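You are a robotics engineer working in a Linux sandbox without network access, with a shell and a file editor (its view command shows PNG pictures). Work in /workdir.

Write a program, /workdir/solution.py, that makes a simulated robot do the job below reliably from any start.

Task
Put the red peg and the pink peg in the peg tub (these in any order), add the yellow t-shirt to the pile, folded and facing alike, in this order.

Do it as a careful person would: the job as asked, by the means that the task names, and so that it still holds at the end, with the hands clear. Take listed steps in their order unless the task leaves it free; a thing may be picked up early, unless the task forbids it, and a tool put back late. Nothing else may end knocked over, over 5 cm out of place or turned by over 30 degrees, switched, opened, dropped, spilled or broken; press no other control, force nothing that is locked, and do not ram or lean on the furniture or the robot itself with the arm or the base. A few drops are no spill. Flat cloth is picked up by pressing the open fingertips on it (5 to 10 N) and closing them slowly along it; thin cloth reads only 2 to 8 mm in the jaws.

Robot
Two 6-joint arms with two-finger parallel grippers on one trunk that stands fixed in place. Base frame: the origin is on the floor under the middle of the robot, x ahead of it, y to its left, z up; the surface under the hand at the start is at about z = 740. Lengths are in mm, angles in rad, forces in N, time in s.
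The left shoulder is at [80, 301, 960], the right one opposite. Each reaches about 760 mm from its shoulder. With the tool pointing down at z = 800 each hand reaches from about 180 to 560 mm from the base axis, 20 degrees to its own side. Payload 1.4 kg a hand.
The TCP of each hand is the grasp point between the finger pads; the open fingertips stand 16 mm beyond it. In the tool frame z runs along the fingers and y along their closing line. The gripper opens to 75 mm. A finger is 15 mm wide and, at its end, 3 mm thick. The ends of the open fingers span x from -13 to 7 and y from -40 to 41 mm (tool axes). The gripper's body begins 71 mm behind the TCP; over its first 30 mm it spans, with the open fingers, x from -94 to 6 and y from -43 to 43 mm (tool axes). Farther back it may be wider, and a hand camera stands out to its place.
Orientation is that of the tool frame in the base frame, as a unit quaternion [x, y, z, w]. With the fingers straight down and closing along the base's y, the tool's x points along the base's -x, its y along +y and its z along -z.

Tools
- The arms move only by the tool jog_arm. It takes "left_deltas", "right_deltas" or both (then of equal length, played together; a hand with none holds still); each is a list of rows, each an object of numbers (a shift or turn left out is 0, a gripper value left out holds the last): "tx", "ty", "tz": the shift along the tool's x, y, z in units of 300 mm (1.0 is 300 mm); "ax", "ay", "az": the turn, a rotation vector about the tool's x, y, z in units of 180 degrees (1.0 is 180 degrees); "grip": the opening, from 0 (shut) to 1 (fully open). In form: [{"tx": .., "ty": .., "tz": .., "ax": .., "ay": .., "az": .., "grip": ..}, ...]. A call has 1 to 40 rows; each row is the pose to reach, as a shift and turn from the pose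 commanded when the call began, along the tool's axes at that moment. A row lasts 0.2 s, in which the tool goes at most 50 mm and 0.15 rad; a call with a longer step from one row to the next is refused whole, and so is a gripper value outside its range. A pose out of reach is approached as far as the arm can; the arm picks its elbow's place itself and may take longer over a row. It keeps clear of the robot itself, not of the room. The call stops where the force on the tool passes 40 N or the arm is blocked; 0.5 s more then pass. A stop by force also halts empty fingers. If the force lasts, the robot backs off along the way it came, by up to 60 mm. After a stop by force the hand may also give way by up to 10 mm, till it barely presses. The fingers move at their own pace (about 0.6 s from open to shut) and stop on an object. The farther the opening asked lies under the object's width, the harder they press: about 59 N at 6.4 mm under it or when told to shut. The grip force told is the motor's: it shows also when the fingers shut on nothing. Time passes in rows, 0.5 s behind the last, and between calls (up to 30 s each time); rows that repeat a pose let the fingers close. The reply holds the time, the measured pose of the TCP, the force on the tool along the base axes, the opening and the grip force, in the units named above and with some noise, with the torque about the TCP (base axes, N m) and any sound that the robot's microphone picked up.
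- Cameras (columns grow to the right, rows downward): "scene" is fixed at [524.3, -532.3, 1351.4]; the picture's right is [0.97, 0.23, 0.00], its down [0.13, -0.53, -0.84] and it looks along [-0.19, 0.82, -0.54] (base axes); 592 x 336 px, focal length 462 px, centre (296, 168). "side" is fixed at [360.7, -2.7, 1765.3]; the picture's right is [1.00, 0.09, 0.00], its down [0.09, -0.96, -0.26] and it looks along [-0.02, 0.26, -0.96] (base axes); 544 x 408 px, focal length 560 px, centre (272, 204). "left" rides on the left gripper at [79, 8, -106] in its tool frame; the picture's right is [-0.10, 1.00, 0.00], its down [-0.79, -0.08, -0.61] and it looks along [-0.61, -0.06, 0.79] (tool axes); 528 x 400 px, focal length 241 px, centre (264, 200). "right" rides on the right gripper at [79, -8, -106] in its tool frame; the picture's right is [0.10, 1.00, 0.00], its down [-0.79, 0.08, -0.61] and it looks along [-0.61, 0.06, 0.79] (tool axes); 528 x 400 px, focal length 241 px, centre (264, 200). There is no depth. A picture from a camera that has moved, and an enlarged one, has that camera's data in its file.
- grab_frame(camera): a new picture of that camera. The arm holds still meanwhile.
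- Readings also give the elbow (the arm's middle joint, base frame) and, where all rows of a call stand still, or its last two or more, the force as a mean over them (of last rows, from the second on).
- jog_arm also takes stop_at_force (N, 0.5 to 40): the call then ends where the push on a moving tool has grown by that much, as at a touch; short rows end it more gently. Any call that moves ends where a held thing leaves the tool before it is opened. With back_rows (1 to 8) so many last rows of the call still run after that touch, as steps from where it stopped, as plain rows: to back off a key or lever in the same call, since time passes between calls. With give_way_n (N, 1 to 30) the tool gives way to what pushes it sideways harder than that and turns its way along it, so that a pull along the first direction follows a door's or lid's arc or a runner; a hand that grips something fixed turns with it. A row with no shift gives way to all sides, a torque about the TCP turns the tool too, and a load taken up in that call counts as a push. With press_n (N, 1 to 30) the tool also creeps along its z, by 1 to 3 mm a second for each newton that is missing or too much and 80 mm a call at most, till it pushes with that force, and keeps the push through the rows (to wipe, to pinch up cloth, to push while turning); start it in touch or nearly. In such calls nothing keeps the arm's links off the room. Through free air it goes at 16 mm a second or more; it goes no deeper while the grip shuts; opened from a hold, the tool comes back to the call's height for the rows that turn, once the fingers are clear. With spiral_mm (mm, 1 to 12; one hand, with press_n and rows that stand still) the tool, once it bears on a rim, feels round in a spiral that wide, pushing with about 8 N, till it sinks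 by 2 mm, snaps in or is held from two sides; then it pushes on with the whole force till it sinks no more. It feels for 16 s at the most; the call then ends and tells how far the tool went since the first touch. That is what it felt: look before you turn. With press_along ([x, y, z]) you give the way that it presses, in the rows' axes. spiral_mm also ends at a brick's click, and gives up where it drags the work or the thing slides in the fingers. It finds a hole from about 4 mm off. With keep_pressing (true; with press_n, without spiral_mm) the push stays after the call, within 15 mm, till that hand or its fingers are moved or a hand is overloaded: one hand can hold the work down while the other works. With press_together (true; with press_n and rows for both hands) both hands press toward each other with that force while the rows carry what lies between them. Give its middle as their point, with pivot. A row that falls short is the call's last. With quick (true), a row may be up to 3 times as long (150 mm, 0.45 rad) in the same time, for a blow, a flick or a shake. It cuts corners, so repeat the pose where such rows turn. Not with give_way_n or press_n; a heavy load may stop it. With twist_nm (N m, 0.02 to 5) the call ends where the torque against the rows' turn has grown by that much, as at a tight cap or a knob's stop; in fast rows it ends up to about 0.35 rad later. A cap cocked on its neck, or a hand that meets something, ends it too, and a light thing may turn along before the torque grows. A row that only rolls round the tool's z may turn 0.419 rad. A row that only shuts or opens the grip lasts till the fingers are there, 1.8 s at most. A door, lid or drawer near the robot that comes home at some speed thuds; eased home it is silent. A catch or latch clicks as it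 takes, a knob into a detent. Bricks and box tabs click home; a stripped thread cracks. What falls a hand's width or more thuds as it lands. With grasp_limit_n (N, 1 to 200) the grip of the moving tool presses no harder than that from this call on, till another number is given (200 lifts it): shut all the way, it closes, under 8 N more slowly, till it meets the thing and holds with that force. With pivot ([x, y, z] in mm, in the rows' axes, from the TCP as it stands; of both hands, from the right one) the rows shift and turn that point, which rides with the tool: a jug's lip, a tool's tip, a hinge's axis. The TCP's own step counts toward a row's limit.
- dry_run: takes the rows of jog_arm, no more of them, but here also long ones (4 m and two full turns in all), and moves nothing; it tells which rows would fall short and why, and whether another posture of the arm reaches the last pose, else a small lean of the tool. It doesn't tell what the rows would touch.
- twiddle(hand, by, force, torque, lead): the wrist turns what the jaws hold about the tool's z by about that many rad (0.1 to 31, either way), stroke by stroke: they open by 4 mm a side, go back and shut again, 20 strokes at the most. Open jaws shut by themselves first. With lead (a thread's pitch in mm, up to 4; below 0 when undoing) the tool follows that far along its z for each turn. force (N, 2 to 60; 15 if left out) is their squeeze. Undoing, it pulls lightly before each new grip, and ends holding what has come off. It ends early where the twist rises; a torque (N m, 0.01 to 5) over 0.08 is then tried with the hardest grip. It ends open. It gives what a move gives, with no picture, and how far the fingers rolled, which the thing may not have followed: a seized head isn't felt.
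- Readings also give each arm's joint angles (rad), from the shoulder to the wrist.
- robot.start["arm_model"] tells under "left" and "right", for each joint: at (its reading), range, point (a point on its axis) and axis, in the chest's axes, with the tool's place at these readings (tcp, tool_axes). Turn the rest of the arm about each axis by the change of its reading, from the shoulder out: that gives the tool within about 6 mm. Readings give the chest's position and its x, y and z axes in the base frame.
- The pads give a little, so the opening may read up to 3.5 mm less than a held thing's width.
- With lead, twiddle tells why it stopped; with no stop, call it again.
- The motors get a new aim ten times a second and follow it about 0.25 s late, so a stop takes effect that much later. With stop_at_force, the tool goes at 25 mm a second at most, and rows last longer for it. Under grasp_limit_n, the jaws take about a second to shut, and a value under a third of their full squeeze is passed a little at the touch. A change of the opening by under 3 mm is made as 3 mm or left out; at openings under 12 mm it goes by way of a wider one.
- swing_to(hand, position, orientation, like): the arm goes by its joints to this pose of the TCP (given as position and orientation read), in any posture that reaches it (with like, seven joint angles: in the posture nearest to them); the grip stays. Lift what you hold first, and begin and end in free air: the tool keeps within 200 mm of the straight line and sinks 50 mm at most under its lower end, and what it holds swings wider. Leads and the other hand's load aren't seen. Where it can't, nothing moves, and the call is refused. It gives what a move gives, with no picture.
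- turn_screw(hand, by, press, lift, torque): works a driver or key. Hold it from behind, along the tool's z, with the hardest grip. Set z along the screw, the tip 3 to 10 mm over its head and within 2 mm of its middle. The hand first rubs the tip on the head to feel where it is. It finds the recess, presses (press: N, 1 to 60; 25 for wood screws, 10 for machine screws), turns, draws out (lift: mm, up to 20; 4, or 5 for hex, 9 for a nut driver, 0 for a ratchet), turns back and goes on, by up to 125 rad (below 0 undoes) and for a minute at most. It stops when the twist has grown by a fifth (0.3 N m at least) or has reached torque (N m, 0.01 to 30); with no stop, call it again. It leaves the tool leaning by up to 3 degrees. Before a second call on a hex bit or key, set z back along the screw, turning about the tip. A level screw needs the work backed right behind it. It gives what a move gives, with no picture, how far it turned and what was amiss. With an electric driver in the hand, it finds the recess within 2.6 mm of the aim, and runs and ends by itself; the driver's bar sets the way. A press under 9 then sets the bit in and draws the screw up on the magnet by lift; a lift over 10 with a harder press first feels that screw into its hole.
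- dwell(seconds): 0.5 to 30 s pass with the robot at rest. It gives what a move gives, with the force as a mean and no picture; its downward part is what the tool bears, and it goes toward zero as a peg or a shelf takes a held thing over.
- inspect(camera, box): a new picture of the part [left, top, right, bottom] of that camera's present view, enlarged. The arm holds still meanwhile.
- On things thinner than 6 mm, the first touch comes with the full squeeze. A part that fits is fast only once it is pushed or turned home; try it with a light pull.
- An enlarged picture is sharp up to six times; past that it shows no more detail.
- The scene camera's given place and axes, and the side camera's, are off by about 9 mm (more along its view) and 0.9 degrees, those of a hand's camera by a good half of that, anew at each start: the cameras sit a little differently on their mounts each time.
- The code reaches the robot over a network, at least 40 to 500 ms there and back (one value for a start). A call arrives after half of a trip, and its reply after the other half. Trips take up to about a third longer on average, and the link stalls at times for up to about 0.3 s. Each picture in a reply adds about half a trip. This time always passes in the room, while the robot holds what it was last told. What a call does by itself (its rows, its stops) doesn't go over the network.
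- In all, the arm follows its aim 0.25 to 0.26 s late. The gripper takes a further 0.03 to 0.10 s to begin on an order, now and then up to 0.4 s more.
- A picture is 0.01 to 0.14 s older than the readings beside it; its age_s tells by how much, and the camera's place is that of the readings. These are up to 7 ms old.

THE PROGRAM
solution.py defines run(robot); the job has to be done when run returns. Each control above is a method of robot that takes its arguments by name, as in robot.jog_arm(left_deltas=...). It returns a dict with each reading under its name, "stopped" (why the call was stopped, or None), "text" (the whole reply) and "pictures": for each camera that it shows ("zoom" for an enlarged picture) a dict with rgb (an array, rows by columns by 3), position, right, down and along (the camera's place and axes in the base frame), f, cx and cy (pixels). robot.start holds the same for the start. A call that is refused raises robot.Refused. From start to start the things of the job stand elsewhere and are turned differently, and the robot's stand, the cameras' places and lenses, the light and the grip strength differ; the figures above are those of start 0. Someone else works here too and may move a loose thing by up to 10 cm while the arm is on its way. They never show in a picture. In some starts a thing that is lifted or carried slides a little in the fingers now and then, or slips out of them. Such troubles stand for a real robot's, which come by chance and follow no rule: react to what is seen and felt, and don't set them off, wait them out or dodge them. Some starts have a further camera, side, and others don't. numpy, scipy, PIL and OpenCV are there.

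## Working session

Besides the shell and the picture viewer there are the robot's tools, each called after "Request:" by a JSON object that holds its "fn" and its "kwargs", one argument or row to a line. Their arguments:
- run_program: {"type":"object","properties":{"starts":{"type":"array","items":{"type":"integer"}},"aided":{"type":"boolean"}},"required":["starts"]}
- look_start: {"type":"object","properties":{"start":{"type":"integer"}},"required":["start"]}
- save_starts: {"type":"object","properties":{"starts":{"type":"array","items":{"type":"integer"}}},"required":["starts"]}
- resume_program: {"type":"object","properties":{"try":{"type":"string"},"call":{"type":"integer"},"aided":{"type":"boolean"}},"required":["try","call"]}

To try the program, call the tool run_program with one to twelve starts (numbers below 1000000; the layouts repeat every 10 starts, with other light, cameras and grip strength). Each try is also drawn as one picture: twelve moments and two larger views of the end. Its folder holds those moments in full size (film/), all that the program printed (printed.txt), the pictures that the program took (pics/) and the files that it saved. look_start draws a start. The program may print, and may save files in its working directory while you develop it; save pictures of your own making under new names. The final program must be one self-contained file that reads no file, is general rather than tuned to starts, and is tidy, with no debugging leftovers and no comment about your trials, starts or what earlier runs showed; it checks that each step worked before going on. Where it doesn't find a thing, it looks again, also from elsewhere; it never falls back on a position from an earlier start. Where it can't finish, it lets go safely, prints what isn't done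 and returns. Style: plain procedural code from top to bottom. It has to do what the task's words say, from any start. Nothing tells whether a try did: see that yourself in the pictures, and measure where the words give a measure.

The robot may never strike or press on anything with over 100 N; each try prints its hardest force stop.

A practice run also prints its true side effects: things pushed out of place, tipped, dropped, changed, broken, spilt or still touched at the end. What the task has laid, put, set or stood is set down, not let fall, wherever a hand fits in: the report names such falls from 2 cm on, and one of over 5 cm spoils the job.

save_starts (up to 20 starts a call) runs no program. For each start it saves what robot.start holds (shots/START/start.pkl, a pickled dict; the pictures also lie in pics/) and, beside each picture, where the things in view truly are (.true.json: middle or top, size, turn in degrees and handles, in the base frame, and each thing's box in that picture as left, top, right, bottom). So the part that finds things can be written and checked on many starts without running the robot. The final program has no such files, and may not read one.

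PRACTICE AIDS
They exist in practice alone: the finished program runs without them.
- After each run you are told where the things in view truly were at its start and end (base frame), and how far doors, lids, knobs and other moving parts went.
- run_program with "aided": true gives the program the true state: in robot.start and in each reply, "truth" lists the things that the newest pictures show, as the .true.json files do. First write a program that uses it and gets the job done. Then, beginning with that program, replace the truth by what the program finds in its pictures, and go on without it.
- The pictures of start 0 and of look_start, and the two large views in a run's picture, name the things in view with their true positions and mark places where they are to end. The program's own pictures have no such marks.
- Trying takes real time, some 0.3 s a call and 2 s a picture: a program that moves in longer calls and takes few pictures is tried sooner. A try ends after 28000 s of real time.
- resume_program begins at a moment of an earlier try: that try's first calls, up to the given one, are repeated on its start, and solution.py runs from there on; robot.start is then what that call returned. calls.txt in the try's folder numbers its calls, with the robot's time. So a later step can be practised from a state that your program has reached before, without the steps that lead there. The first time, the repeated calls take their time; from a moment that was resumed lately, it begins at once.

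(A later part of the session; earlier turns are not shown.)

```bash
cd /workdir && ls && ls src && wc -l src/*.py && cat mk.sh && cat src/a_head.py src/b_arm.py
```

```text
__pycache__
clear.py
e1.py
e2.py
e3.py
e4.py
e5.py
e6.py
e7.py
e8.py
kin.py
lib.py
mk.sh
mock.py
mont.py
pb.py
pics
poses.pkl
pv.py
rect.py
rr.py
runs
rv.py
see.py
shots
solution.py
src
src_v1
src_v2
src_v3
src_v4
start0
summ.py
sv.py
t1.py
t10.py
t11.py
t2.py
t3.py
t4.py
t5.py
t6.py
t7.py
t8.py
t9.py
v
vv.py
a_head.py
b_arm.py
c_see.py
d_pegs.py
e_cloth.py
x1.py
x2.py
x3.py
x4.py
x5.py
x6.py
x7.py
x8.py
z_dev.py
  120 src/a_head.py
  250 src/b_arm.py
  270 src/c_see.py
  183 src/d_pegs.py
  425 src/e_cloth.py
    7 src/x1.py
   25 src/x2.py
   19 src/x3.py
   23 src/x4.py
   38 src/x5.py
   19 src/x6.py
   26 src/x7.py
    4 src/x8.py
   41 src/z_dev.py
 1450 total
#!/bin/sh
cd /workdir/src && cat a_head.py b_arm.py c_see.py d_pegs.py $(ls e_*.py 2>/dev/null) z_dev.py $1 > ../solution.py && python3 -m py_compile ../solution.py
"""Put two pegs in the peg tub, then fold the yellow t-shirt and lay it on the pile.

Lengths are in mm and angles in degrees unless a name says otherwise. A hand's pose is
that of its fingertips, in the base frame, after the correction found by calibrate().
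"""
from collections import namedtuple

import cv2
import numpy as np

HANDS = ("left", "right")
SIDE = {"left": 1, "right": -1}
TABLE = 740.0
CLOTH = TABLE + 2
UP = np.array([0.0, 0.0, 1.0])

# The robot: the fingertip in the tool frame, and per joint its dead band (which grows with
# the arm's reach), how far it droops past its command, its unread sag and its stiffness.
TIP = np.array([5.0, 0.0, 16.0])
PLAY = np.radians([0.43, 0.46, 1.1, 1.4, 0.85, 1.0])
PLAY_PER_REACH = np.radians([0.0, 0.29, 0.0, 0.0, 0.0, 0.0]) / 100
DROOP = np.radians([0.0, 0.2, 0.22, 0.0, 0.0, 0.0])
SAG = np.radians([0.0, -0.08, 0.0, -0.6, -0.55, -0.6]) / 100
CAMERA = np.array([79.0, 0.0, -106.0])
CLEAR_VIEW = np.array([-0.29, 0.0, 0.96])
STIFFNESS = np.array([160.0, 160.0, 160.0, 30.0, 30.0, 20.0]) * 1000

# The flat t-shirt: u runs from the hem to the collar, v to the left of its middle.
HEM_CORNER = np.array([0.0, 166.5])
CUFF_CORNER = np.array([341.0, 261.0])
COLLAR = 449.0
HALF_OUTLINE = np.array([HEM_CORNER, (265, 166.5), (250, 205), CUFF_CORNER, (401, 156),
                         (438, 66), (COLLAR, 54), (437, 34), (434, 0)])
OUTLINE = np.vstack([HALF_OUTLINE[:-1] * [1, -1], HALF_OUTLINE[::-1]])

UNKNOWN, BARE, YELLOW, GREEN, RED, PINK, BLUE, OTHER = range(8)

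robot = None
now = {}
arms = {}
whites = {}


class Failed(Exception):
    """A step did not work, or cannot be done."""


# ---------------------------------------------------------------- geometry

def unit(angle):
    return np.array([np.cos(np.radians(angle)), np.sin(np.radians(angle))])


def heading(d):
    return float(np.degrees(np.arctan2(d[1], d[0])))


def wrap(angle, period=360.0):
    return (angle + period / 2) % period - period / 2


def at(xy, z):
    return np.array([xy[0], xy[1], z], float)


def rotation(vector):
    return cv2.Rodrigues(np.asarray(vector, float))[0]


def rotation_vector(R):
    w = np.array([R[2, 1] - R[1, 2], R[0, 2] - R[2, 0], R[1, 0] - R[0, 1]]) / 2
    size = np.linalg.norm(w)
    return w * np.arctan2(size, (np.trace(R) - 1) / 2) / max(size, 1e-12)


def from_quaternion(q):
    v = np.array(q[:3], float)
    size = np.linalg.norm(v)
    return rotation(v * 2 * np.arctan2(size, q[3]) / max(size, 1e-12))


def swing(tilt, toward):
    """The rotation that swings the tips of fingers that point down by tilt toward a heading."""
    return rotation(at(np.radians(tilt) * unit(toward - 90), 0))


def tool(yaw, tilt=0.0, toward=None):
    """Fingers down, closing across yaw, their tips swung out by tilt (toward yaw if not told)."""
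    return swing(tilt, yaw if toward is None else toward) @ rotation(np.radians(yaw) * UP) @ np.diag([-1.0, 1.0, -1.0])


def to_base(frame, uv):
    """A frame on the table is (x, y, angle)."""
    return np.asarray(uv, float) @ np.array([unit(frame[2]), unit(frame[2] + 90)]) + frame[:2]


def to_frame(frame, xy):
    return (np.asarray(xy, float)[..., :2] - frame[:2]) @ np.array([unit(frame[2]), unit(frame[2] + 90)]).T


def offsets(points, polygon):
    """Signed distances of points from a polygon's edge."""
    sides = np.roll(polygon, -1, 0) - polygon
    d = points[:, None] - polygon
    d = d - np.clip((d * sides).sum(2) / (sides ** 2).sum(1), 0, 1)[..., None] * sides
    k = (d ** 2).sum(2).argmin(1)
    d, sides = d[np.arange(len(d)), k], sides[k]
    return np.linalg.norm(d, axis=1) * np.sign(d[:, 0] * sides[:, 1] - d[:, 1] * sides[:, 0])


def robust_fit(residuals, start, spread, scales):
    """Gauss-Newton with outliers weighted down and a normal prior around the start."""
    x = np.zeros(len(start))
    for scale in scales:
        e = residuals(start + x * spread)
        J = np.array([residuals(start + (x + d) * spread) - e for d in np.eye(len(x)) * 0.02]).T / 0.02
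        w = 0.4 / (scale ** 2 + e ** 2)
        x = x - np.linalg.solve(J.T @ (J * w[:, None]) + np.eye(len(x)), J.T @ (w * e) + x)
    return start + x * spread


# ---------------------------------------------------------------- arms

def set_up_arms():
    now.update(robot.start if "left_position" in robot.start else robot.dwell(seconds=0.5))
    origin, axes = np.array(now["chest position"]), np.array(now["chest axes"])
    for hand in HANDS:
        model = robot.start["arm_model"][hand]
        limits = np.array(model["range"], float)
        used = limits[:, 1] - limits[:, 0] > 0.1
        axis = np.array(model["axis"])[used] @ axes
        u, _, v = np.linalg.svd((np.array(model["tool_axes"]) @ axes).T)
        arms[hand] = {
            "used": used, "limits": limits[used], "at": np.array(model["at"])[used],
            "point": np.array(model["point"])[used] @ axes + origin,
            "axis": axis / np.linalg.norm(axis, axis=1)[:, None],
            "tcp": np.array(model["tcp"]) @ axes + origin, "tool": u @ v,
            "fix": np.zeros(12), "opening": 75.0,
        }
        restart_from_reading(hand)


def joints(hand):
    return np.array(now[hand + "_joint angles"])[arms[hand]["used"]]


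def chain(hand, q):
    """The TCP, the tool's axes, and the joints' points and axes, at the angles q."""
    arm = arms[hand]
    R, shift, points, axes = np.eye(3), np.zeros(3), [], []
    for point, axis, by in zip(arm["point"], arm["axis"], q - arm["at"]):
        points.append(R @ point + shift)
        axes.append(R @ axis)
        turn = rotation(axis * by)
        shift, R = shift + R @ (point - turn @ point), R @ turn
    return R @ arm["tcp"] + shift, R @ arm["tool"], np.array(points), np.array(axes)


def corrected(link, fix):
    """Where fingertips and tool truly are, with the joints' zero errors and their sag."""
    tcp, R, points, axes = link
    tip = tcp + R @ TIP
    lever = np.cross(axes, tcp + R @ [10, 0, -100] - points)[:, 2]
    error = fix[:6] + SAG * lever
    return tip + error @ np.cross(axes, tip - points), rotation(error @ axes) @ R


def pose(hand):
    return corrected(chain(hand, joints(hand)), arms[hand]["fix"])


def solve_joints(hand, tip, R, q):
    """Joint readings near q that put the fingertips at this pose, or None."""
    arm = arms[hand]
    for _ in range(40):
        link = chain(hand, q)
        got, got_R = corrected(link, arm["fix"])
        error = np.r_[tip - got, 200 * rotation_vector(R @ got_R.T)]
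        if np.linalg.norm(error) < 0.3:
            return q
        J = np.vstack([np.cross(link[3], got - link[2]).T, 200 * link[3].T])
        step = J.T @ np.linalg.solve(J @ J.T + 50 * np.eye(6), error)
        q = q + step * min(1.0, 0.4 / np.abs(step).max())
        q = np.clip(q, arm["limits"][:, 0] + 0.05, arm["limits"][:, 1] - 0.05)
    return None


def outward(hand, place):
    return heading(np.asarray(place[:2]) - arms[hand]["point"][0][:2])


def can_reach(hand, tip, R):
    """Whether the arm gets there with its elbow still well bent."""
    guess = np.array([np.radians(outward(hand, tip)), 0.5, 1.3, 1.0, 1.57, 0.0])
    q = solve_joints(hand, tip, R, guess)
    return (q is not None and q[2] > 0.75 - np.arccos(min(-R[2, 2], 1)) / 3
            and abs(q[3]) < arms[hand]["limits"][3, 1] - 0.1)


def reaching(hand, tip, yaw, least=0.0, toward=None):
    """The least tilted tool at this yaw that reaches tip."""
    for tilt in np.arange(least, 86, 2.0):
        R = tool(yaw, tilt, outward(hand, tip) if toward is None else toward)
        if can_reach(hand, tip, R):
            return R
    raise Failed(f"the {hand} hand cannot reach {np.round(tip)}")


def leaned(hand, tip, R, near):
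    """This pose and its joints, the tool leaning outward if the arm is too short for it otherwise."""
    for lean in range(0, 40, 2):
        axes = swing(lean, outward(hand, tip)) @ R
        q = solve_joints(hand, tip, axes, near)
        if q is not None and q[2] > 0.42:
            return (tip, axes), q
    raise Failed(f"the {hand} hand cannot reach {np.round(tip)}")


def command(hand, q, lead, push):
    """The pose to send so that the joints come to q from the side that lead tells, the fingertips pushing."""
    tcp, R, points, axes = chain(hand, q)
    play = PLAY + PLAY_PER_REACH * np.linalg.norm((tcp - points[0])[:2])
    load = np.cross(axes, tcp + R @ TIP - points) @ push / STIFFNESS
    limits = arms[hand]["limits"]
    return chain(hand, np.clip(q + play * lead - DROOP + load, limits[:, 0] + 0.01, limits[:, 1] - 0.01))[:2]


def aim_at_reading(hand):
    arms[hand].update(q=joints(hand), aim=pose(hand), lead=np.zeros(6), push=np.zeros(3))


def restart_from_reading(hand):
    aim_at_reading(hand)
    arms[hand]["sent"] = chain(hand, joints(hand))[:2]


def fell_short(hand, within):
    """Whether the hand is off its aim; if so, it goes on from where it is."""
    arm = arms[hand]
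    if np.linalg.norm(pose(hand)[0] - arm["aim"][0]) <= within:
        return False
    arm.update(q=joints(hand), aim=pose(hand), sent=command(hand, joints(hand), arm["lead"], arm["push"]))
    return True


def plan(paths, step):
    """Cut the paths into rows. Gives per hand a list of its states, one a row.

    A path is a list of (tip, tool, opening) or (tip, tool, opening, force to push with); None keeps a
    value. Each joint is commanded ahead of its motion by its dead band.
    """
    state = {h: {k: arms[h][k] for k in ("aim", "q", "lead", "push", "opening", "sent")} for h in paths}
    rows = {h: [] for h in paths}
    for goals, longest in zip(zip(*paths.values()), np.resize(step, 99)):
        legs, count = {}, 1
        for hand, (tip, R, opening, *push) in zip(paths, goals):
            old = state[hand]
            shift = np.zeros(3) if tip is None else np.asarray(tip, float) - old["aim"][0]
            turn = np.zeros(3) if R is None else rotation_vector(R @ old["aim"][1].T)
            legs[hand] = (old, shift, turn, old["opening"] if opening is None else opening, push[0] if push else np.zeros(3))
            count = max(count, int(np.ceil(max(np.linalg.norm(shift) / longest, np.linalg.norm(turn) / 0.125) - 1e-6)))
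        for part in np.arange(1, count + 1) / count:
            new = {}
            for hand, (old, shift, turn, opening, push) in legs.items():
                aim, q = leaned(hand, old["aim"][0] + shift * part, rotation(turn * part) @ old["aim"][1], state[hand]["q"])
                lead = np.clip(state[hand]["lead"] + (q - state[hand]["q"]) / 0.004, -1, 1)
                push = old["push"] + (push - old["push"]) * part
                new[hand] = dict(aim=aim, q=q, lead=lead, push=push, opening=opening, sent=command(hand, q, lead, push))
            add_rows(rows, state, new)
            state = new
    return rows


def add_rows(rows, last, new):
    """Add one step, split up where it is longer than a row may be."""
    gaps = {h: (new[h]["sent"][0] - last[h]["sent"][0],
                rotation_vector(new[h]["sent"][1] @ last[h]["sent"][1].T)) for h in new}
    count = 1 + int(max(max(np.linalg.norm(d) / 49, np.linalg.norm(r) / 0.147) for d, r in gaps.values()))
    for hand, (shift, turn) in gaps.items():
        tcp, R = last[hand]["sent"]
        for part in np.arange(1, count + 1) / count:
            rows[hand].append(dict(new[hand], sent=(tcp + shift * part, rotation(turn * part) @ R)))


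def as_deltas(hand, rows):
    tcp, R = arms[hand]["sent"]
    deltas = []
    for row in rows:
        values = np.r_[R.T @ (row["sent"][0] - tcp) / 300, rotation_vector(R.T @ row["sent"][1]) / np.pi,
                       row["opening"] / 75]
        deltas.append(dict(zip(("tx", "ty", "tz", "ax", "ay", "az", "grip"), map(float, values))))
    return deltas


def move(paths, step=40.0, **options):
    """Play the hands' paths together, step mm a row (or a step for each leg); True if they ran to their end."""
    rows = plan(paths, step)
    while any(rows.values()):
        batch = {h: rows[h][:40] for h in rows}
        rows = {h: rows[h][40:] for h in rows}
        now.update(robot.jog_arm(**{h + "_deltas": as_deltas(h, batch[h]) for h in batch}, **options))
        for hand in batch:
            arms[hand].update(batch[hand][-1])
        trace(paths)  #dev
        if now["stopped"]:
            for hand in batch:
                restart_from_reading(hand)
            return False
        if "out of reach" in now["text"] and any([fell_short(hand, 15) for hand in batch]):
            return False
    return True


def is_clear(paths):
    """Whether the paths can be played without an arm meeting the robot."""
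    try:
        rows = plan(paths, 60.0)
    except Failed:
        return False
    picked = np.unique(np.linspace(0, len(rows[next(iter(rows))]) - 1, 12).round().astype(int))
    reply = robot.dry_run(**{h + "_deltas": as_deltas(h, [rows[h][i] for i in picked]) for h in rows})
    if "short" in reply["text"]: say("  dry", reply["text"][:260])  #dev
    return "short" not in reply["text"]


def settle(hands, within=3.5):
    """Take out what friction has left between the aim and the reading."""
    for _ in range(2):
        paths = {h: [(*arms[h]["aim"], None)] for h in hands
                 if np.linalg.norm(pose(h)[0] - arms[h]["aim"][0]) > within}
        if not paths:
            return
        for hand in paths:
            aim_at_reading(hand)
        move(paths)


def go(hand, tip, R, opening=None, clear=850.0):
    """Bring one hand to a pose, travelling no lower than clear and turning the way its wrist can."""
    here, here_R = arms[hand]["aim"]
    path = [(tip, R, opening)]
    if np.linalg.norm(tip[:2] - here[:2]) > 40:
        if tip[2] < clear:
            path.insert(0, (at(tip, clear), R, opening))
        rolls = [wrap(heading(-axes[:2, 0]) - outward(hand, p)) for p, axes in ((here, here_R), (tip, R))]
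        if abs(rolls[0] - rolls[1]) > 90:
            middle = at((here + tip) / 2, max(clear, (here[2] + tip[2]) / 2))
            path.insert(0, (middle, reaching(hand, middle, outward(hand, middle) + np.mean(rolls)), opening))
        if here[2] < clear - 20:
            path.insert(0, (at(here, clear), None, None))
    if not move({hand: path}):
        raise Failed(f"the {hand} hand was held up on its way")


def resting(hand):
    place = arms[hand]["point"][0][:2] + [210, SIDE[hand] * 60]
    return at(place, 930), tool(SIDE[hand] * 10), None


def rest(*hands):
    """Lift the hands and draw them back to their own sides."""
    paths = {}
    for hand in hands:
        tip = arms[hand]["aim"][0]
        lift = max(870 - tip[2], 0)
        paths[hand] = [(tip + at(-unit(outward(hand, tip)) * lift / 3 * (tip[0] > 400), lift), None, None), resting(hand)]
    if not move(paths):
        raise Failed("a hand was held up on its way back")
    for hand in hands:
        fell_short(hand, 8)
```

```bash
cd /workdir && cat src/c_see.py src/d_pegs.py
```

```text
# ---------------------------------------------------------------- pictures

def camera_pose(view, fix=None):
    """The place and axes of a view's camera; a hand's camera with its arm's correction."""
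    if view["link"] is None:
        return view["place"], view["axes"]
    fix = arms[view["camera"]]["fix"] if fix is None else fix
    tip, R = corrected(view["link"], fix)
    return tip + R @ (view["place"] + fix[9:12] - TIP), R @ rotation(fix[6:9]) @ view["axes"]


def project(view, points):
    place, axes = camera_pose(view)
    d = (points - place) @ axes
    return d[..., :2] / np.maximum(d[..., 2:], 1e-3) * view["f"] + view["centre"]


def on_plane(view, pixels, z, fix=None):
    """Where the pixels' rays meet the height z, and about how many mm a pixel spans there."""
    place, axes = camera_pose(view, fix)
    rays = np.c_[(pixels - view["centre"]) / view["f"], np.ones(len(pixels))] @ axes.T
    down = np.maximum(-rays[:, 2], 0.02)
    depth = (place[2] - z) / down
    span = depth * np.sqrt(np.linalg.norm(rays, axis=1) / down) / view["f"]
    return place[:2] + rays[:, :2] * depth[:, None], span


def hand_mask(view, opening):
    """The pixels of a hand camera that its own gripper covers."""
    mask = np.zeros(view["rgb"].shape[:2], np.uint8)
    tip, R = corrected(view["link"], arms[view["camera"]]["fix"])
    half = opening / 2
    parts = [[(x, s * y, z) for s in (-1, 1) for x, y, z in ((8, 70, -64), (-94, 70, -100), (20, 60, -90))]]
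    for s in (-1, 1):
        parts.append([(x, s * (half + y), z) for x, y, z in
                      ((8, -2, 17), (8, 6, 17), (10, -3, -68), (10, 30, -52), (-35, -3, -68), (-14, -2, 17))])
    for part in parts:
        corners = project(view, tip + (np.array(part) - TIP) @ R.T)
        cv2.fillConvexPoly(mask, cv2.convexHull(np.clip(corners, -3000, 3000).astype(np.int32)), 1)
    return mask > 0


def table_colour(view):
    """The colour of the bare table in this camera, which serves as its white."""
    grid = np.mgrid[260:740:10, -250:620:10].reshape(2, -1).T
    u, v = project(view, np.c_[grid, np.full(len(grid), TABLE)]).astype(int).T
    rows, columns = view["rgb"].shape[:2]
    inside = (u >= 0) & (u < columns) & (v >= 0) & (v < rows)
    colours = cv2.blur(view["rgb"], (3, 3))[v[inside], u[inside]] + 1.0
    colours = colours[(colours.min(1) > 0.6 * colours.max(1)) & (colours.max(1) < 250)]
    if len(colours) < 30:
        return np.array([1.03, 1.0, 0.85])
    colours = colours[colours.sum(1) >= np.median(colours.sum(1))]
    return np.median(colours / colours[:, 1:2], axis=0)


def colour_labels(rgb, white):
    image = cv2.GaussianBlur(rgb.astype(np.float32), (0, 0), 0.7) / white + 4
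    a, b = np.log(image[..., 0] / image[..., 1]), np.log(image[..., 2] / image[..., 1])
    chroma, hue, light = np.hypot(a, b), np.degrees(np.arctan2(b, a)), image.max(2)
    labels = np.where(chroma < 0.38, BARE, OTHER).astype(np.uint8)
    for label, least, first, last in ((OTHER, 0.2, -160, -115), (YELLOW, 0.38, -100, -65), (GREEN, 0.5, -165, -125),
                                      (RED, 0.38, -25, 14), (PINK, 0.25, 20, 50), (BLUE, 0.3, 115, 170)):
        labels[(chroma > least) & (hue > first) & (hue < last)] = label
    labels[light < 0.22 * np.percentile(light, 80)] = UNKNOWN
    return labels


def as_view(camera, picture):
    view = {"camera": camera, "rgb": picture["rgb"], "f": picture["f"], "link": None,
            "centre": np.array([picture["cx"], picture["cy"]]), "place": np.array(picture["position"], float),
            "axes": np.array([picture["right"], picture["down"], picture["along"]], float).T}
    if camera in HANDS:
        R = from_quaternion(now[camera + "_orientation"])
        view.update(link=chain(camera, joints(camera)), axes=R.T @ view["axes"],
                    place=(view["place"] - now[camera + "_position"]) @ R)
    if camera not in whites:
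        whites[camera] = table_colour(view)
    view["labels"] = colour_labels(view["rgb"], whites[camera])
    if camera in HANDS:
        view["labels"][hand_mask(view, now[camera + "_grip_width"])] = UNKNOWN
    return view


def look(camera):
    if camera in HANDS:
        now.update(robot.dwell(seconds=0.5))
    reply = robot.grab_frame(camera=camera)
    seen(reply)  #dev
    return as_view(camera, reply["pictures"][camera])


def viewpoint(hand, place, yaw, height):
    """The pose at this height from which the hand's camera has a place in clear view."""
    for tilt in np.arange(0, 50, 3.0):
        R = tool(yaw, tilt, outward(hand, place))
        camera, ray = R @ (CAMERA - TIP), R @ CLEAR_VIEW
        tip = at(place[:2] - camera[:2] - ray[:2] * (TABLE + 15 - height - camera[2]) / ray[2], height)
        if can_reach(hand, tip, R):
            return tip, R
    raise Failed(f"the {hand} hand cannot look at {np.round(place[:2])}")


def look_from_above(hand, place, yaw, height):
    go(hand, *viewpoint(hand, place, yaw, height), 75.0 if arms[hand]["opening"] else None)
    return look(hand)


def top_view(view, frame, box, z):
    """The labels on a 1 mm grid over box = (first u, last u, first v, last v) of a frame, at height z."""
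    uv = np.moveaxis(np.mgrid[box[0]:box[1], box[2]:box[3]], 0, -1) + 0.5
    xy = to_base(frame, uv)
    pixels = project(view, np.dstack([xy, np.full(xy.shape[:2], z)])) - 0.5
    return cv2.remap(view["labels"], np.clip(pixels, -9, 9000).astype(np.float32), None, cv2.INTER_NEAREST)


def blobs(mask, bridge):
    """The connected parts of a mask, gaps and holes closed, as arrays of grid points; largest first."""
    kernel = cv2.getStructuringElement(cv2.MORPH_ELLIPSE, (bridge, bridge))
    closed = cv2.morphologyEx(mask.astype(np.uint8), cv2.MORPH_CLOSE, kernel)
    found = []
    for contour in cv2.findContours(closed, cv2.RETR_EXTERNAL, cv2.CHAIN_APPROX_SIMPLE)[0]:
        if cv2.contourArea(contour) > 150:
            found.append(np.argwhere(cv2.drawContours(np.zeros_like(closed), [contour], 0, 1, -1)) + 0.5)
    return sorted(found, key=len, reverse=True)


def rectangle(points):
    """The smallest rectangle round the points, as (x, y, angle of its length, length, width)."""
    (x, y), (a, b), angle = cv2.minAreaRect(points.astype(np.float32))
    return np.array([x, y, wrap(angle + (90 if b > a else 0), 180), max(a, b), min(a, b)])


def find_things(view, colours, z, bridge):
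    """The patches of a colour, or of several together, on the table, as arrays of base (x, y)."""
    box = (180, 860, -260, 740)
    labels = top_view(view, np.zeros(3), box, z)
    return [points + [box[0], box[2]] for points in blobs(np.isin(labels, colours), bridge)]


def cloth_edge(view, most):
    """Pixels along which yellow meets the bare table."""
    labels, near = view["labels"], np.ones((3, 3), np.uint8)
    yellow, bare = (labels == YELLOW).astype(np.uint8), (labels == BARE).astype(np.uint8)
    yellow = cv2.morphologyEx(yellow, cv2.MORPH_OPEN, np.ones((5, 5), np.uint8))
    edge = (yellow & cv2.dilate(bare, near)) | (bare & cv2.dilate(yellow, near))
    edge &= cv2.erode((labels == YELLOW).astype(np.uint8) | bare, np.ones((5, 5), np.uint8), borderValue=0)
    pixels = np.argwhere(edge)[:, ::-1] + 0.5
    return pixels[np.linspace(0, len(pixels) - 1, min(most, len(pixels))).astype(int)]


# ---------------------------------------------------------------- finding the shirt, calibration

def search_shirt(views):
    """The flat shirt's frame, roughly, from any views: the placing of the outline that covers most yellow."""
    box, cell = (40, 940, -500, 700), 10
    votes = 0
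    for view in views:
        labels = top_view(view, np.zeros(3), box, CLOTH)
        votes = votes + cv2.resize((labels == YELLOW) - 0.5 * (labels == BARE), None, fx=1 / cell, fy=1 / cell,
                                   interpolation=cv2.INTER_AREA)
    best, middle = (0.0, None), np.array([225.0, 0.0])
    for angle in range(-180, 180, 5):
        shape = to_base(np.array([320, 320, angle]), OUTLINE - middle) / cell
        mask = cv2.fillPoly(np.zeros((64, 64), np.float32), [shape[:, ::-1].round().astype(np.int32)], 1)
        score = cv2.filter2D(np.clip(votes, -1, 1), -1, mask / mask.sum(), borderType=cv2.BORDER_CONSTANT)
        if score.max() > best[0]:
            place = (np.array(np.unravel_index(score.argmax(), score.shape)) + 0.5) * cell + [box[0], box[2]]
            best = score.max(), np.r_[place - unit(angle) * middle[0], angle]
    return best[1] if best[0] > 0.5 else None


def shirt_edge(view, frame, most):
    """The cloth's edge pixels that lie near the outline in this frame, and are seen sharply."""
    pixels = cloth_edge(view, 2000)
    points, span = on_plane(view, pixels, CLOTH)
    pixels = pixels[(np.abs(offsets(to_frame(frame, points), OUTLINE)) < 25 + 15 * span) & (span < 3.2)]
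    return pixels[np.linspace(0, len(pixels) - 1, min(most, len(pixels))).astype(int)]


def fit_shirt(views, frame, side=-1):
    """The shirt's frame fitted to the edges seen (for side 1, to its left ones), and the share that it explains."""
    points = np.vstack([on_plane(v, shirt_edge(v, frame, 300), CLOTH)[0] for v in views])
    if side > 0:
        points = points[to_frame(frame, points)[:, 1] > -40]
    if len(points) < 40:
        return frame, 0.0
    frame = robust_fit(lambda f: offsets(to_frame(f, points), OUTLINE), frame, np.array([50, 50, 15]),
                       (30, 20, 12, 8, 5, 3, 3))
    return frame, float(np.mean(np.abs(offsets(to_frame(frame, points), OUTLINE)) < 7))


def find_fingertips(views):
    """The open fingertips in the tool frame and in the picture: they alone stay dark in all views."""
    light = np.max([cv2.GaussianBlur(v["rgb"].max(2) / np.percentile(v["rgb"].max(2), 80), (0, 0), 0.7)
                    for v in views], axis=0)
    points = np.array([[5.5, -40.2, 16], [5.5, 40.2, 16]])
    d = (points - views[0]["place"]) @ views[0]["axes"]
    found = []
    for u, v in (d[:, :2] / d[:, 2:] * views[0]["f"] + views[0]["centre"] - 25).astype(int):
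        patch = light[v:v + 55, u:u + 50]
        dark = patch < (np.percentile(patch, 3) + np.percentile(patch, 80)) / 2
        _, parts, sizes, _ = cv2.connectedComponentsWithStats(dark.astype(np.uint8))
        rows, columns = np.nonzero(parts == 1 + sizes[1:, cv2.CC_STAT_AREA].argmax())
        found.append((u + columns[rows <= rows.min() + 1].mean() + 0.5, v + rows.min()))
    return points, np.array(found)


def calibration_views(frame):
    """Each hand looks at the shirt from high up and from where it will later work."""
    views = {}
    x, y = to_base(frame, (225, 0)) - [225, 0]
    for hand, s in SIDE.items():
        views[hand] = []
        for dx, dy, z, yaw, tilt, toward in ((60, 160, 990, -15, 10, None), (190, 110, 990, -90, 14, None),
                                             (270, 210, 860, 10, 22, 10), (170, 60, 920, 45, 10, None),
                                             (60, -90, 860, -55, 27, -55)):
            tip = np.array([max(x + dx, 300), np.clip(y, -50, 110) + s * dy, z])
            go(hand, tip, reaching(hand, tip, s * yaw, tilt, None if toward is None else s * toward), 75.0)
            views[hand].append(look(hand))
        rest(hand)
    return views


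def calibrate(views, frame):
    """Fit the joints' zero errors, the cameras' mounts and the shirt's frame so that all views agree."""
    edges = {h: [shirt_edge(v, frame, 90) for v in views[h]] for h in HANDS}
    tips = {h: find_fingertips(views[h]) for h in HANDS}

    def misfits(x):
        found = []
        for hand, fix in zip(HANDS, x[:24].reshape(2, 12)):
            for view, pixels in zip(views[hand], edges[hand]):
                points, span = on_plane(view, pixels, CLOTH, fix)
                found.append(offsets(to_frame(x[24:], points), OUTLINE) / (0.6 * span + 0.25))
            view = views[hand][0]
            d = (tips[hand][0] - view["place"] - fix[9:12]) @ rotation(fix[6:9]) @ view["axes"]
            found.append(np.tile((d[:, :2] / d[:, 2:] * view["f"] + view["centre"] - tips[hand][1]).ravel(), 12))
        return found

    spread = np.repeat([0.012, 0.04, 0.008, 4.5], 3)
    x = robust_fit(lambda x: np.concatenate(misfits(x)), np.r_[np.zeros(24), frame],
                   np.r_[spread, spread, 30, 30, 8], (20, 12, 8, 5, 3, 2, 2, 2))
    errors = [np.median(np.abs(e)) for e in misfits(x) if len(e) > 20]
    say("calibration", np.round(errors, 1), x[24:].round(1), np.degrees(x[:6]).round(1), np.degrees(x[12:18]).round(1))  #dev
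    if len(errors) < 9 or np.mean(np.array(errors) < 3) < 0.85:
        return None
    for hand, fix in zip(HANDS, x[:24].reshape(2, 12)):
        arms[hand]["fix"] = fix
        arms[hand]["aim"] = corrected(chain(hand, arms[hand]["q"]), fix)
    return x[24:]


def find_shirt_and_calibrate():
    views = [as_view(camera, picture) for camera, picture in robot.start["pictures"].items()]
    rest(*HANDS)
    for attempt in range(3):
        frame = search_shirt(views)
        if frame is not None:
            frame = fit_shirt(views, frame)[0]
            frame = calibrate(calibration_views(frame), frame)
        if frame is not None:
            return frame
        views = [look("scene")]
        for hand, s in SIDE.items():
            views.append(look_from_above(hand, np.array([440 + 30 * attempt, 80 + s * 80]), -s * 70, 1000))
            rest(hand)
    raise Failed("the flat yellow t-shirt was not found")


# ---------------------------------------------------------------- pegs

PEG_HEIGHT = 16.0
TUB_RIM = TABLE + 35
PILE_TOP = TABLE + 42
PILE_SIZE = np.array([229.0, 189.0])
SEARCH_PLACES = ((360, 310), (600, 450), (380, 500), (280, 270), (500, 260), (280, 400), (380, 60), (560, -60), (560, 620))


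def nearest(candidates, near):
    return min(candidates, key=lambda c: np.linalg.norm(c[:2] - near[:2])) if candidates else None


def is_whole(view, thing, z):
    """Whether nothing hides the border of a rectangle."""
    length, width = int(thing[3] / 2) + 6, int(thing[4] / 2) + 6
    return np.mean(top_view(view, thing[:3], (-length, length, -width, width), z) == UNKNOWN) < 0.02


def see_peg(view, colour, near, z=TABLE + PEG_HEIGHT / 2, shortest=62):
    """The peg of this colour as a rectangle along its middle line, or None."""
    pegs = []
    for points in find_things(view, colour, z, 9):
        frame = np.r_[points.mean(0), wrap(heading(np.linalg.eigh(np.cov(points.T))[1][:, 1]), 180)]
        u, v = to_frame(frame, points).T
        if shortest < np.ptp(u) < 110 and np.ptp(v) < 36:
            pegs.append(np.r_[to_base(frame, ((u.min() + u.max()) / 2, 0)), frame[2], np.ptp(u), np.ptp(v)])
    return nearest(pegs, near)


def see_tub(view, near):
    """The tub's rim as a rectangle, or None."""
    tubs = [rectangle(points) for points in find_things(view, GREEN, TUB_RIM, 13) if len(points) > 5000]
    return nearest([t for t in tubs if 100 < t[3] < 175 and 60 < t[4] < 125 and t[1] > -100], near)


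def see_pile(view, near):
    """The top of the pile as a rectangle along its length, with the yellow shirt if that lies on it; or None."""
    for colours, z in ((BLUE, PILE_TOP - 10), ((BLUE, YELLOW), PILE_TOP + 10)):
        piles = [rectangle(points) for points in find_things(view, colours, z, 25) if len(points) > 22000]
        piles = [p for p in piles if 200 < p[3] < 290 and 165 < p[4] < 260 and p[1] > 120]
        if piles:
            pile = nearest(piles, near)
            return pile if abs(pile[2]) < 45 else np.r_[pile[:2], wrap(pile[2], 90), pile[4], pile[3]]
    return None


def search(name, see, near, yaw, z, height):
    """Look where a thing is expected, then from other places, till it lies wholly in view."""
    places = [near] + list(SEARCH_PLACES)
    for attempt in range(14):
        if not places:
            break
        place = np.array(places.pop(0), float)
        try:
            view = look_from_above("left", place, yaw + (0, 30, -30)[attempt % 3], height)
        except Failed:
            continue
        found = see(view, near)
        if found is not None and is_whole(view, found, z) and np.linalg.norm(found[:2] - place[:2]) < 70:
            return view, found
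        if found is None and attempt == 0:
            found = see(look("scene"), near)
        if found is not None:
            places.insert(0, found)
    raise Failed(f"the {name} was not found")


def find_tub(near):
    return search("peg tub", see_tub, near, 70, TUB_RIM, 940)


def find_pile(near, yaw=10):
    return search("pile", see_pile, near, yaw, PILE_TOP, 1010)[1]


def release_pose(tub, across):
    """The pose for letting go of a peg in the tub: as low as the fingers fit in over its near wall."""
    out = outward("left", tub)
    side = unit(tub[2] + 90) * np.sign(unit(tub[2] + 90) @ unit(out))
    place, choices = tub[:2] + side * across, []
    for off in (0, -15, 15, -28, 28):
        for yaw in (tub[2] + off - 180, tub[2] + off, tub[2] + off + 180):
            if not -60 <= yaw - out <= 108:
                continue
            try:
                R = reaching("left", at(place, TABLE + 20), yaw)
            except Failed:
                continue
            roll = np.degrees(np.arctan2(R[:2, 2] @ side, -R[2, 2]))
            pitch = np.degrees(np.arcsin(-R[2, 0]))
            gap = 44 + across - 14 * np.cos(np.radians(roll))
            z = max(TABLE + 8 + 11 * abs(R[2, 1]) + 0.6 * max(pitch - 24, 0),
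                    TUB_RIM + 2 + 14 * np.sin(np.radians(roll)) - gap * np.tan(np.radians(70 - max(roll, 0))))
            choices.append((z + 0.15 * abs(off) + 0.2 * abs(pitch), at(place, z), yaw, pitch))
    if not choices:
        raise Failed("the peg tub is out of reach")
    return min(choices, key=lambda c: c[0])[1:]


def holds_peg():
    return 6 < now["left_grip_width"] < 30


def pick_peg(name, colour, near, pitch, pile):
    """Take the peg by its middle, the tool pitched as it will be in the tub as far as there is room."""
    for _ in range(4):
        view, peg = search(name, lambda view, near: see_peg(view, colour, near), near, 0, TABLE, 900)
        floor = TABLE
        if np.all(np.abs(to_frame(pile, peg)) < pile[3:] / 2):
            floor = PILE_TOP
            raised = see_peg(view, colour, peg, floor + PEG_HEIGHT / 2, 45)
            peg = peg if raised is None else raised
        for tilt in np.arange(min(pitch, 24), -25, -8):
            grip = at(peg[:2] + unit(peg[2]) * tilt / 10, floor + 4)
            try:
                R = reaching("left", grip + UP * 45, peg[2], tilt, peg[2])
            except Failed:
                R = reaching("left", grip + UP * 45, peg[2])
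            path = [(at(grip, 860), reaching("left", at(grip, 860), peg[2]), 36.0), (grip + UP * 45, R, None)]
            if is_clear({"left": path + [(grip, R, None)]}):
                break
        else:
            raise Failed(f"the {name} is out of reach")
        move({"left": path}, step=(40, 20))
        near, again = peg, see_peg(look("left"), colour, peg, floor + PEG_HEIGHT / 2, 40)
        say(name, peg.round(), None if again is None else again.round())  #dev
        if again is not None and np.all(np.abs(to_frame(peg, again)) < (22, 7)) and abs(wrap(again[2] - peg[2], 180)) < 14:
            break
    grip[:2] += unit(peg[2] + 90) * (0 if again is None else np.clip(to_frame(peg, again)[1], -7, 7))
    if move({"left": [(grip + UP * 24, R, None), (grip, R, None)]}, step=7):
        settle(["left"], 6)
        move({"left": [(None, None, 0.0)]}, grasp_limit_n=25)
    move({"left": [(grip + UP * 25, None, None), (at(grip, PILE_TOP + 45), path[0][1], None)]}, step=25)
    return peg, holds_peg()


def place_peg(tub, across, pile):
    """Carry the peg round the pile to the tub, see that the tub is still there, and set the peg down in it."""
    for _ in range(3):
        tip, yaw, _ = release_pose(tub, across)
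        above = at(tip[:2] - unit(outward("left", tip)) * 25, TUB_RIM + 65)
        corner = np.array([min(tip[0], pile[0] + 170), min(tip[1], pile[1] - 130), PILE_TOP + 45])
        way = [corner, above] if arms["left"]["aim"][0][0] < corner[0] - 60 else [above]
        path = [(p, reaching("left", p, yaw + outward("left", p) - outward("left", above)), None) for p in way]
        if not move({"left": path}, step=35) or not holds_peg():
            return tub
        labels = top_view(look("left"), tub[:3], (-60, 60, -36, 36), TUB_RIM - 8)
        say("tub", tub.round(), np.bincount(labels.ravel(), minlength=8))  #dev
        if np.mean(labels == GREEN) > 0.2 and np.mean(labels == BARE) < 0.1:
            break
        tub = find_tub(tub)[1]
    tip, yaw, _ = release_pose(tub, across)
    R = reaching("left", tip + UP * 5, yaw)
    over = at(tip[:2] - unit(outward("left", tip)) * 6, TUB_RIM + 25)
    move({"left": [(over, reaching("left", over, yaw), None), (tip, R, None)]}, step=(15, 8))
    settle(["left"], 8)
    move({"left": [(None, None, now["left_grip_width"] + 10), (None, None, None),
                   (tip - R[:, 2] * 12 + UP * 25, None, None), (above, reaching("left", above, yaw), None)]},
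         step=20, grasp_limit_n=200)
    return tub


def is_in_tub(view, colour, tub):
    return (top_view(view, tub[:3], (-66, 66, -42, 42), TABLE + 20) == colour).sum() > 120


def put_pegs_in_tub(pile):
    pegs = {"red peg": (RED, 16), "pink peg": (PINK, -2)}
    view, tub = find_tub(np.array(SEARCH_PLACES[1], float))
    for name, (colour, across) in pegs.items():
        peg = np.array(SEARCH_PLACES[0], float)
        for _ in range(5):
            if is_in_tub(view, colour, tub):
                break
            peg, held = pick_peg(name, colour, peg, release_pose(tub, across)[2], pile)
            if held:
                view, tub = find_tub(place_peg(tub, across, pile))
    for name, (colour, _) in pegs.items():
        if not is_in_tub(view, colour, tub):
            raise Failed(f"the {name} is not in the tub")
```

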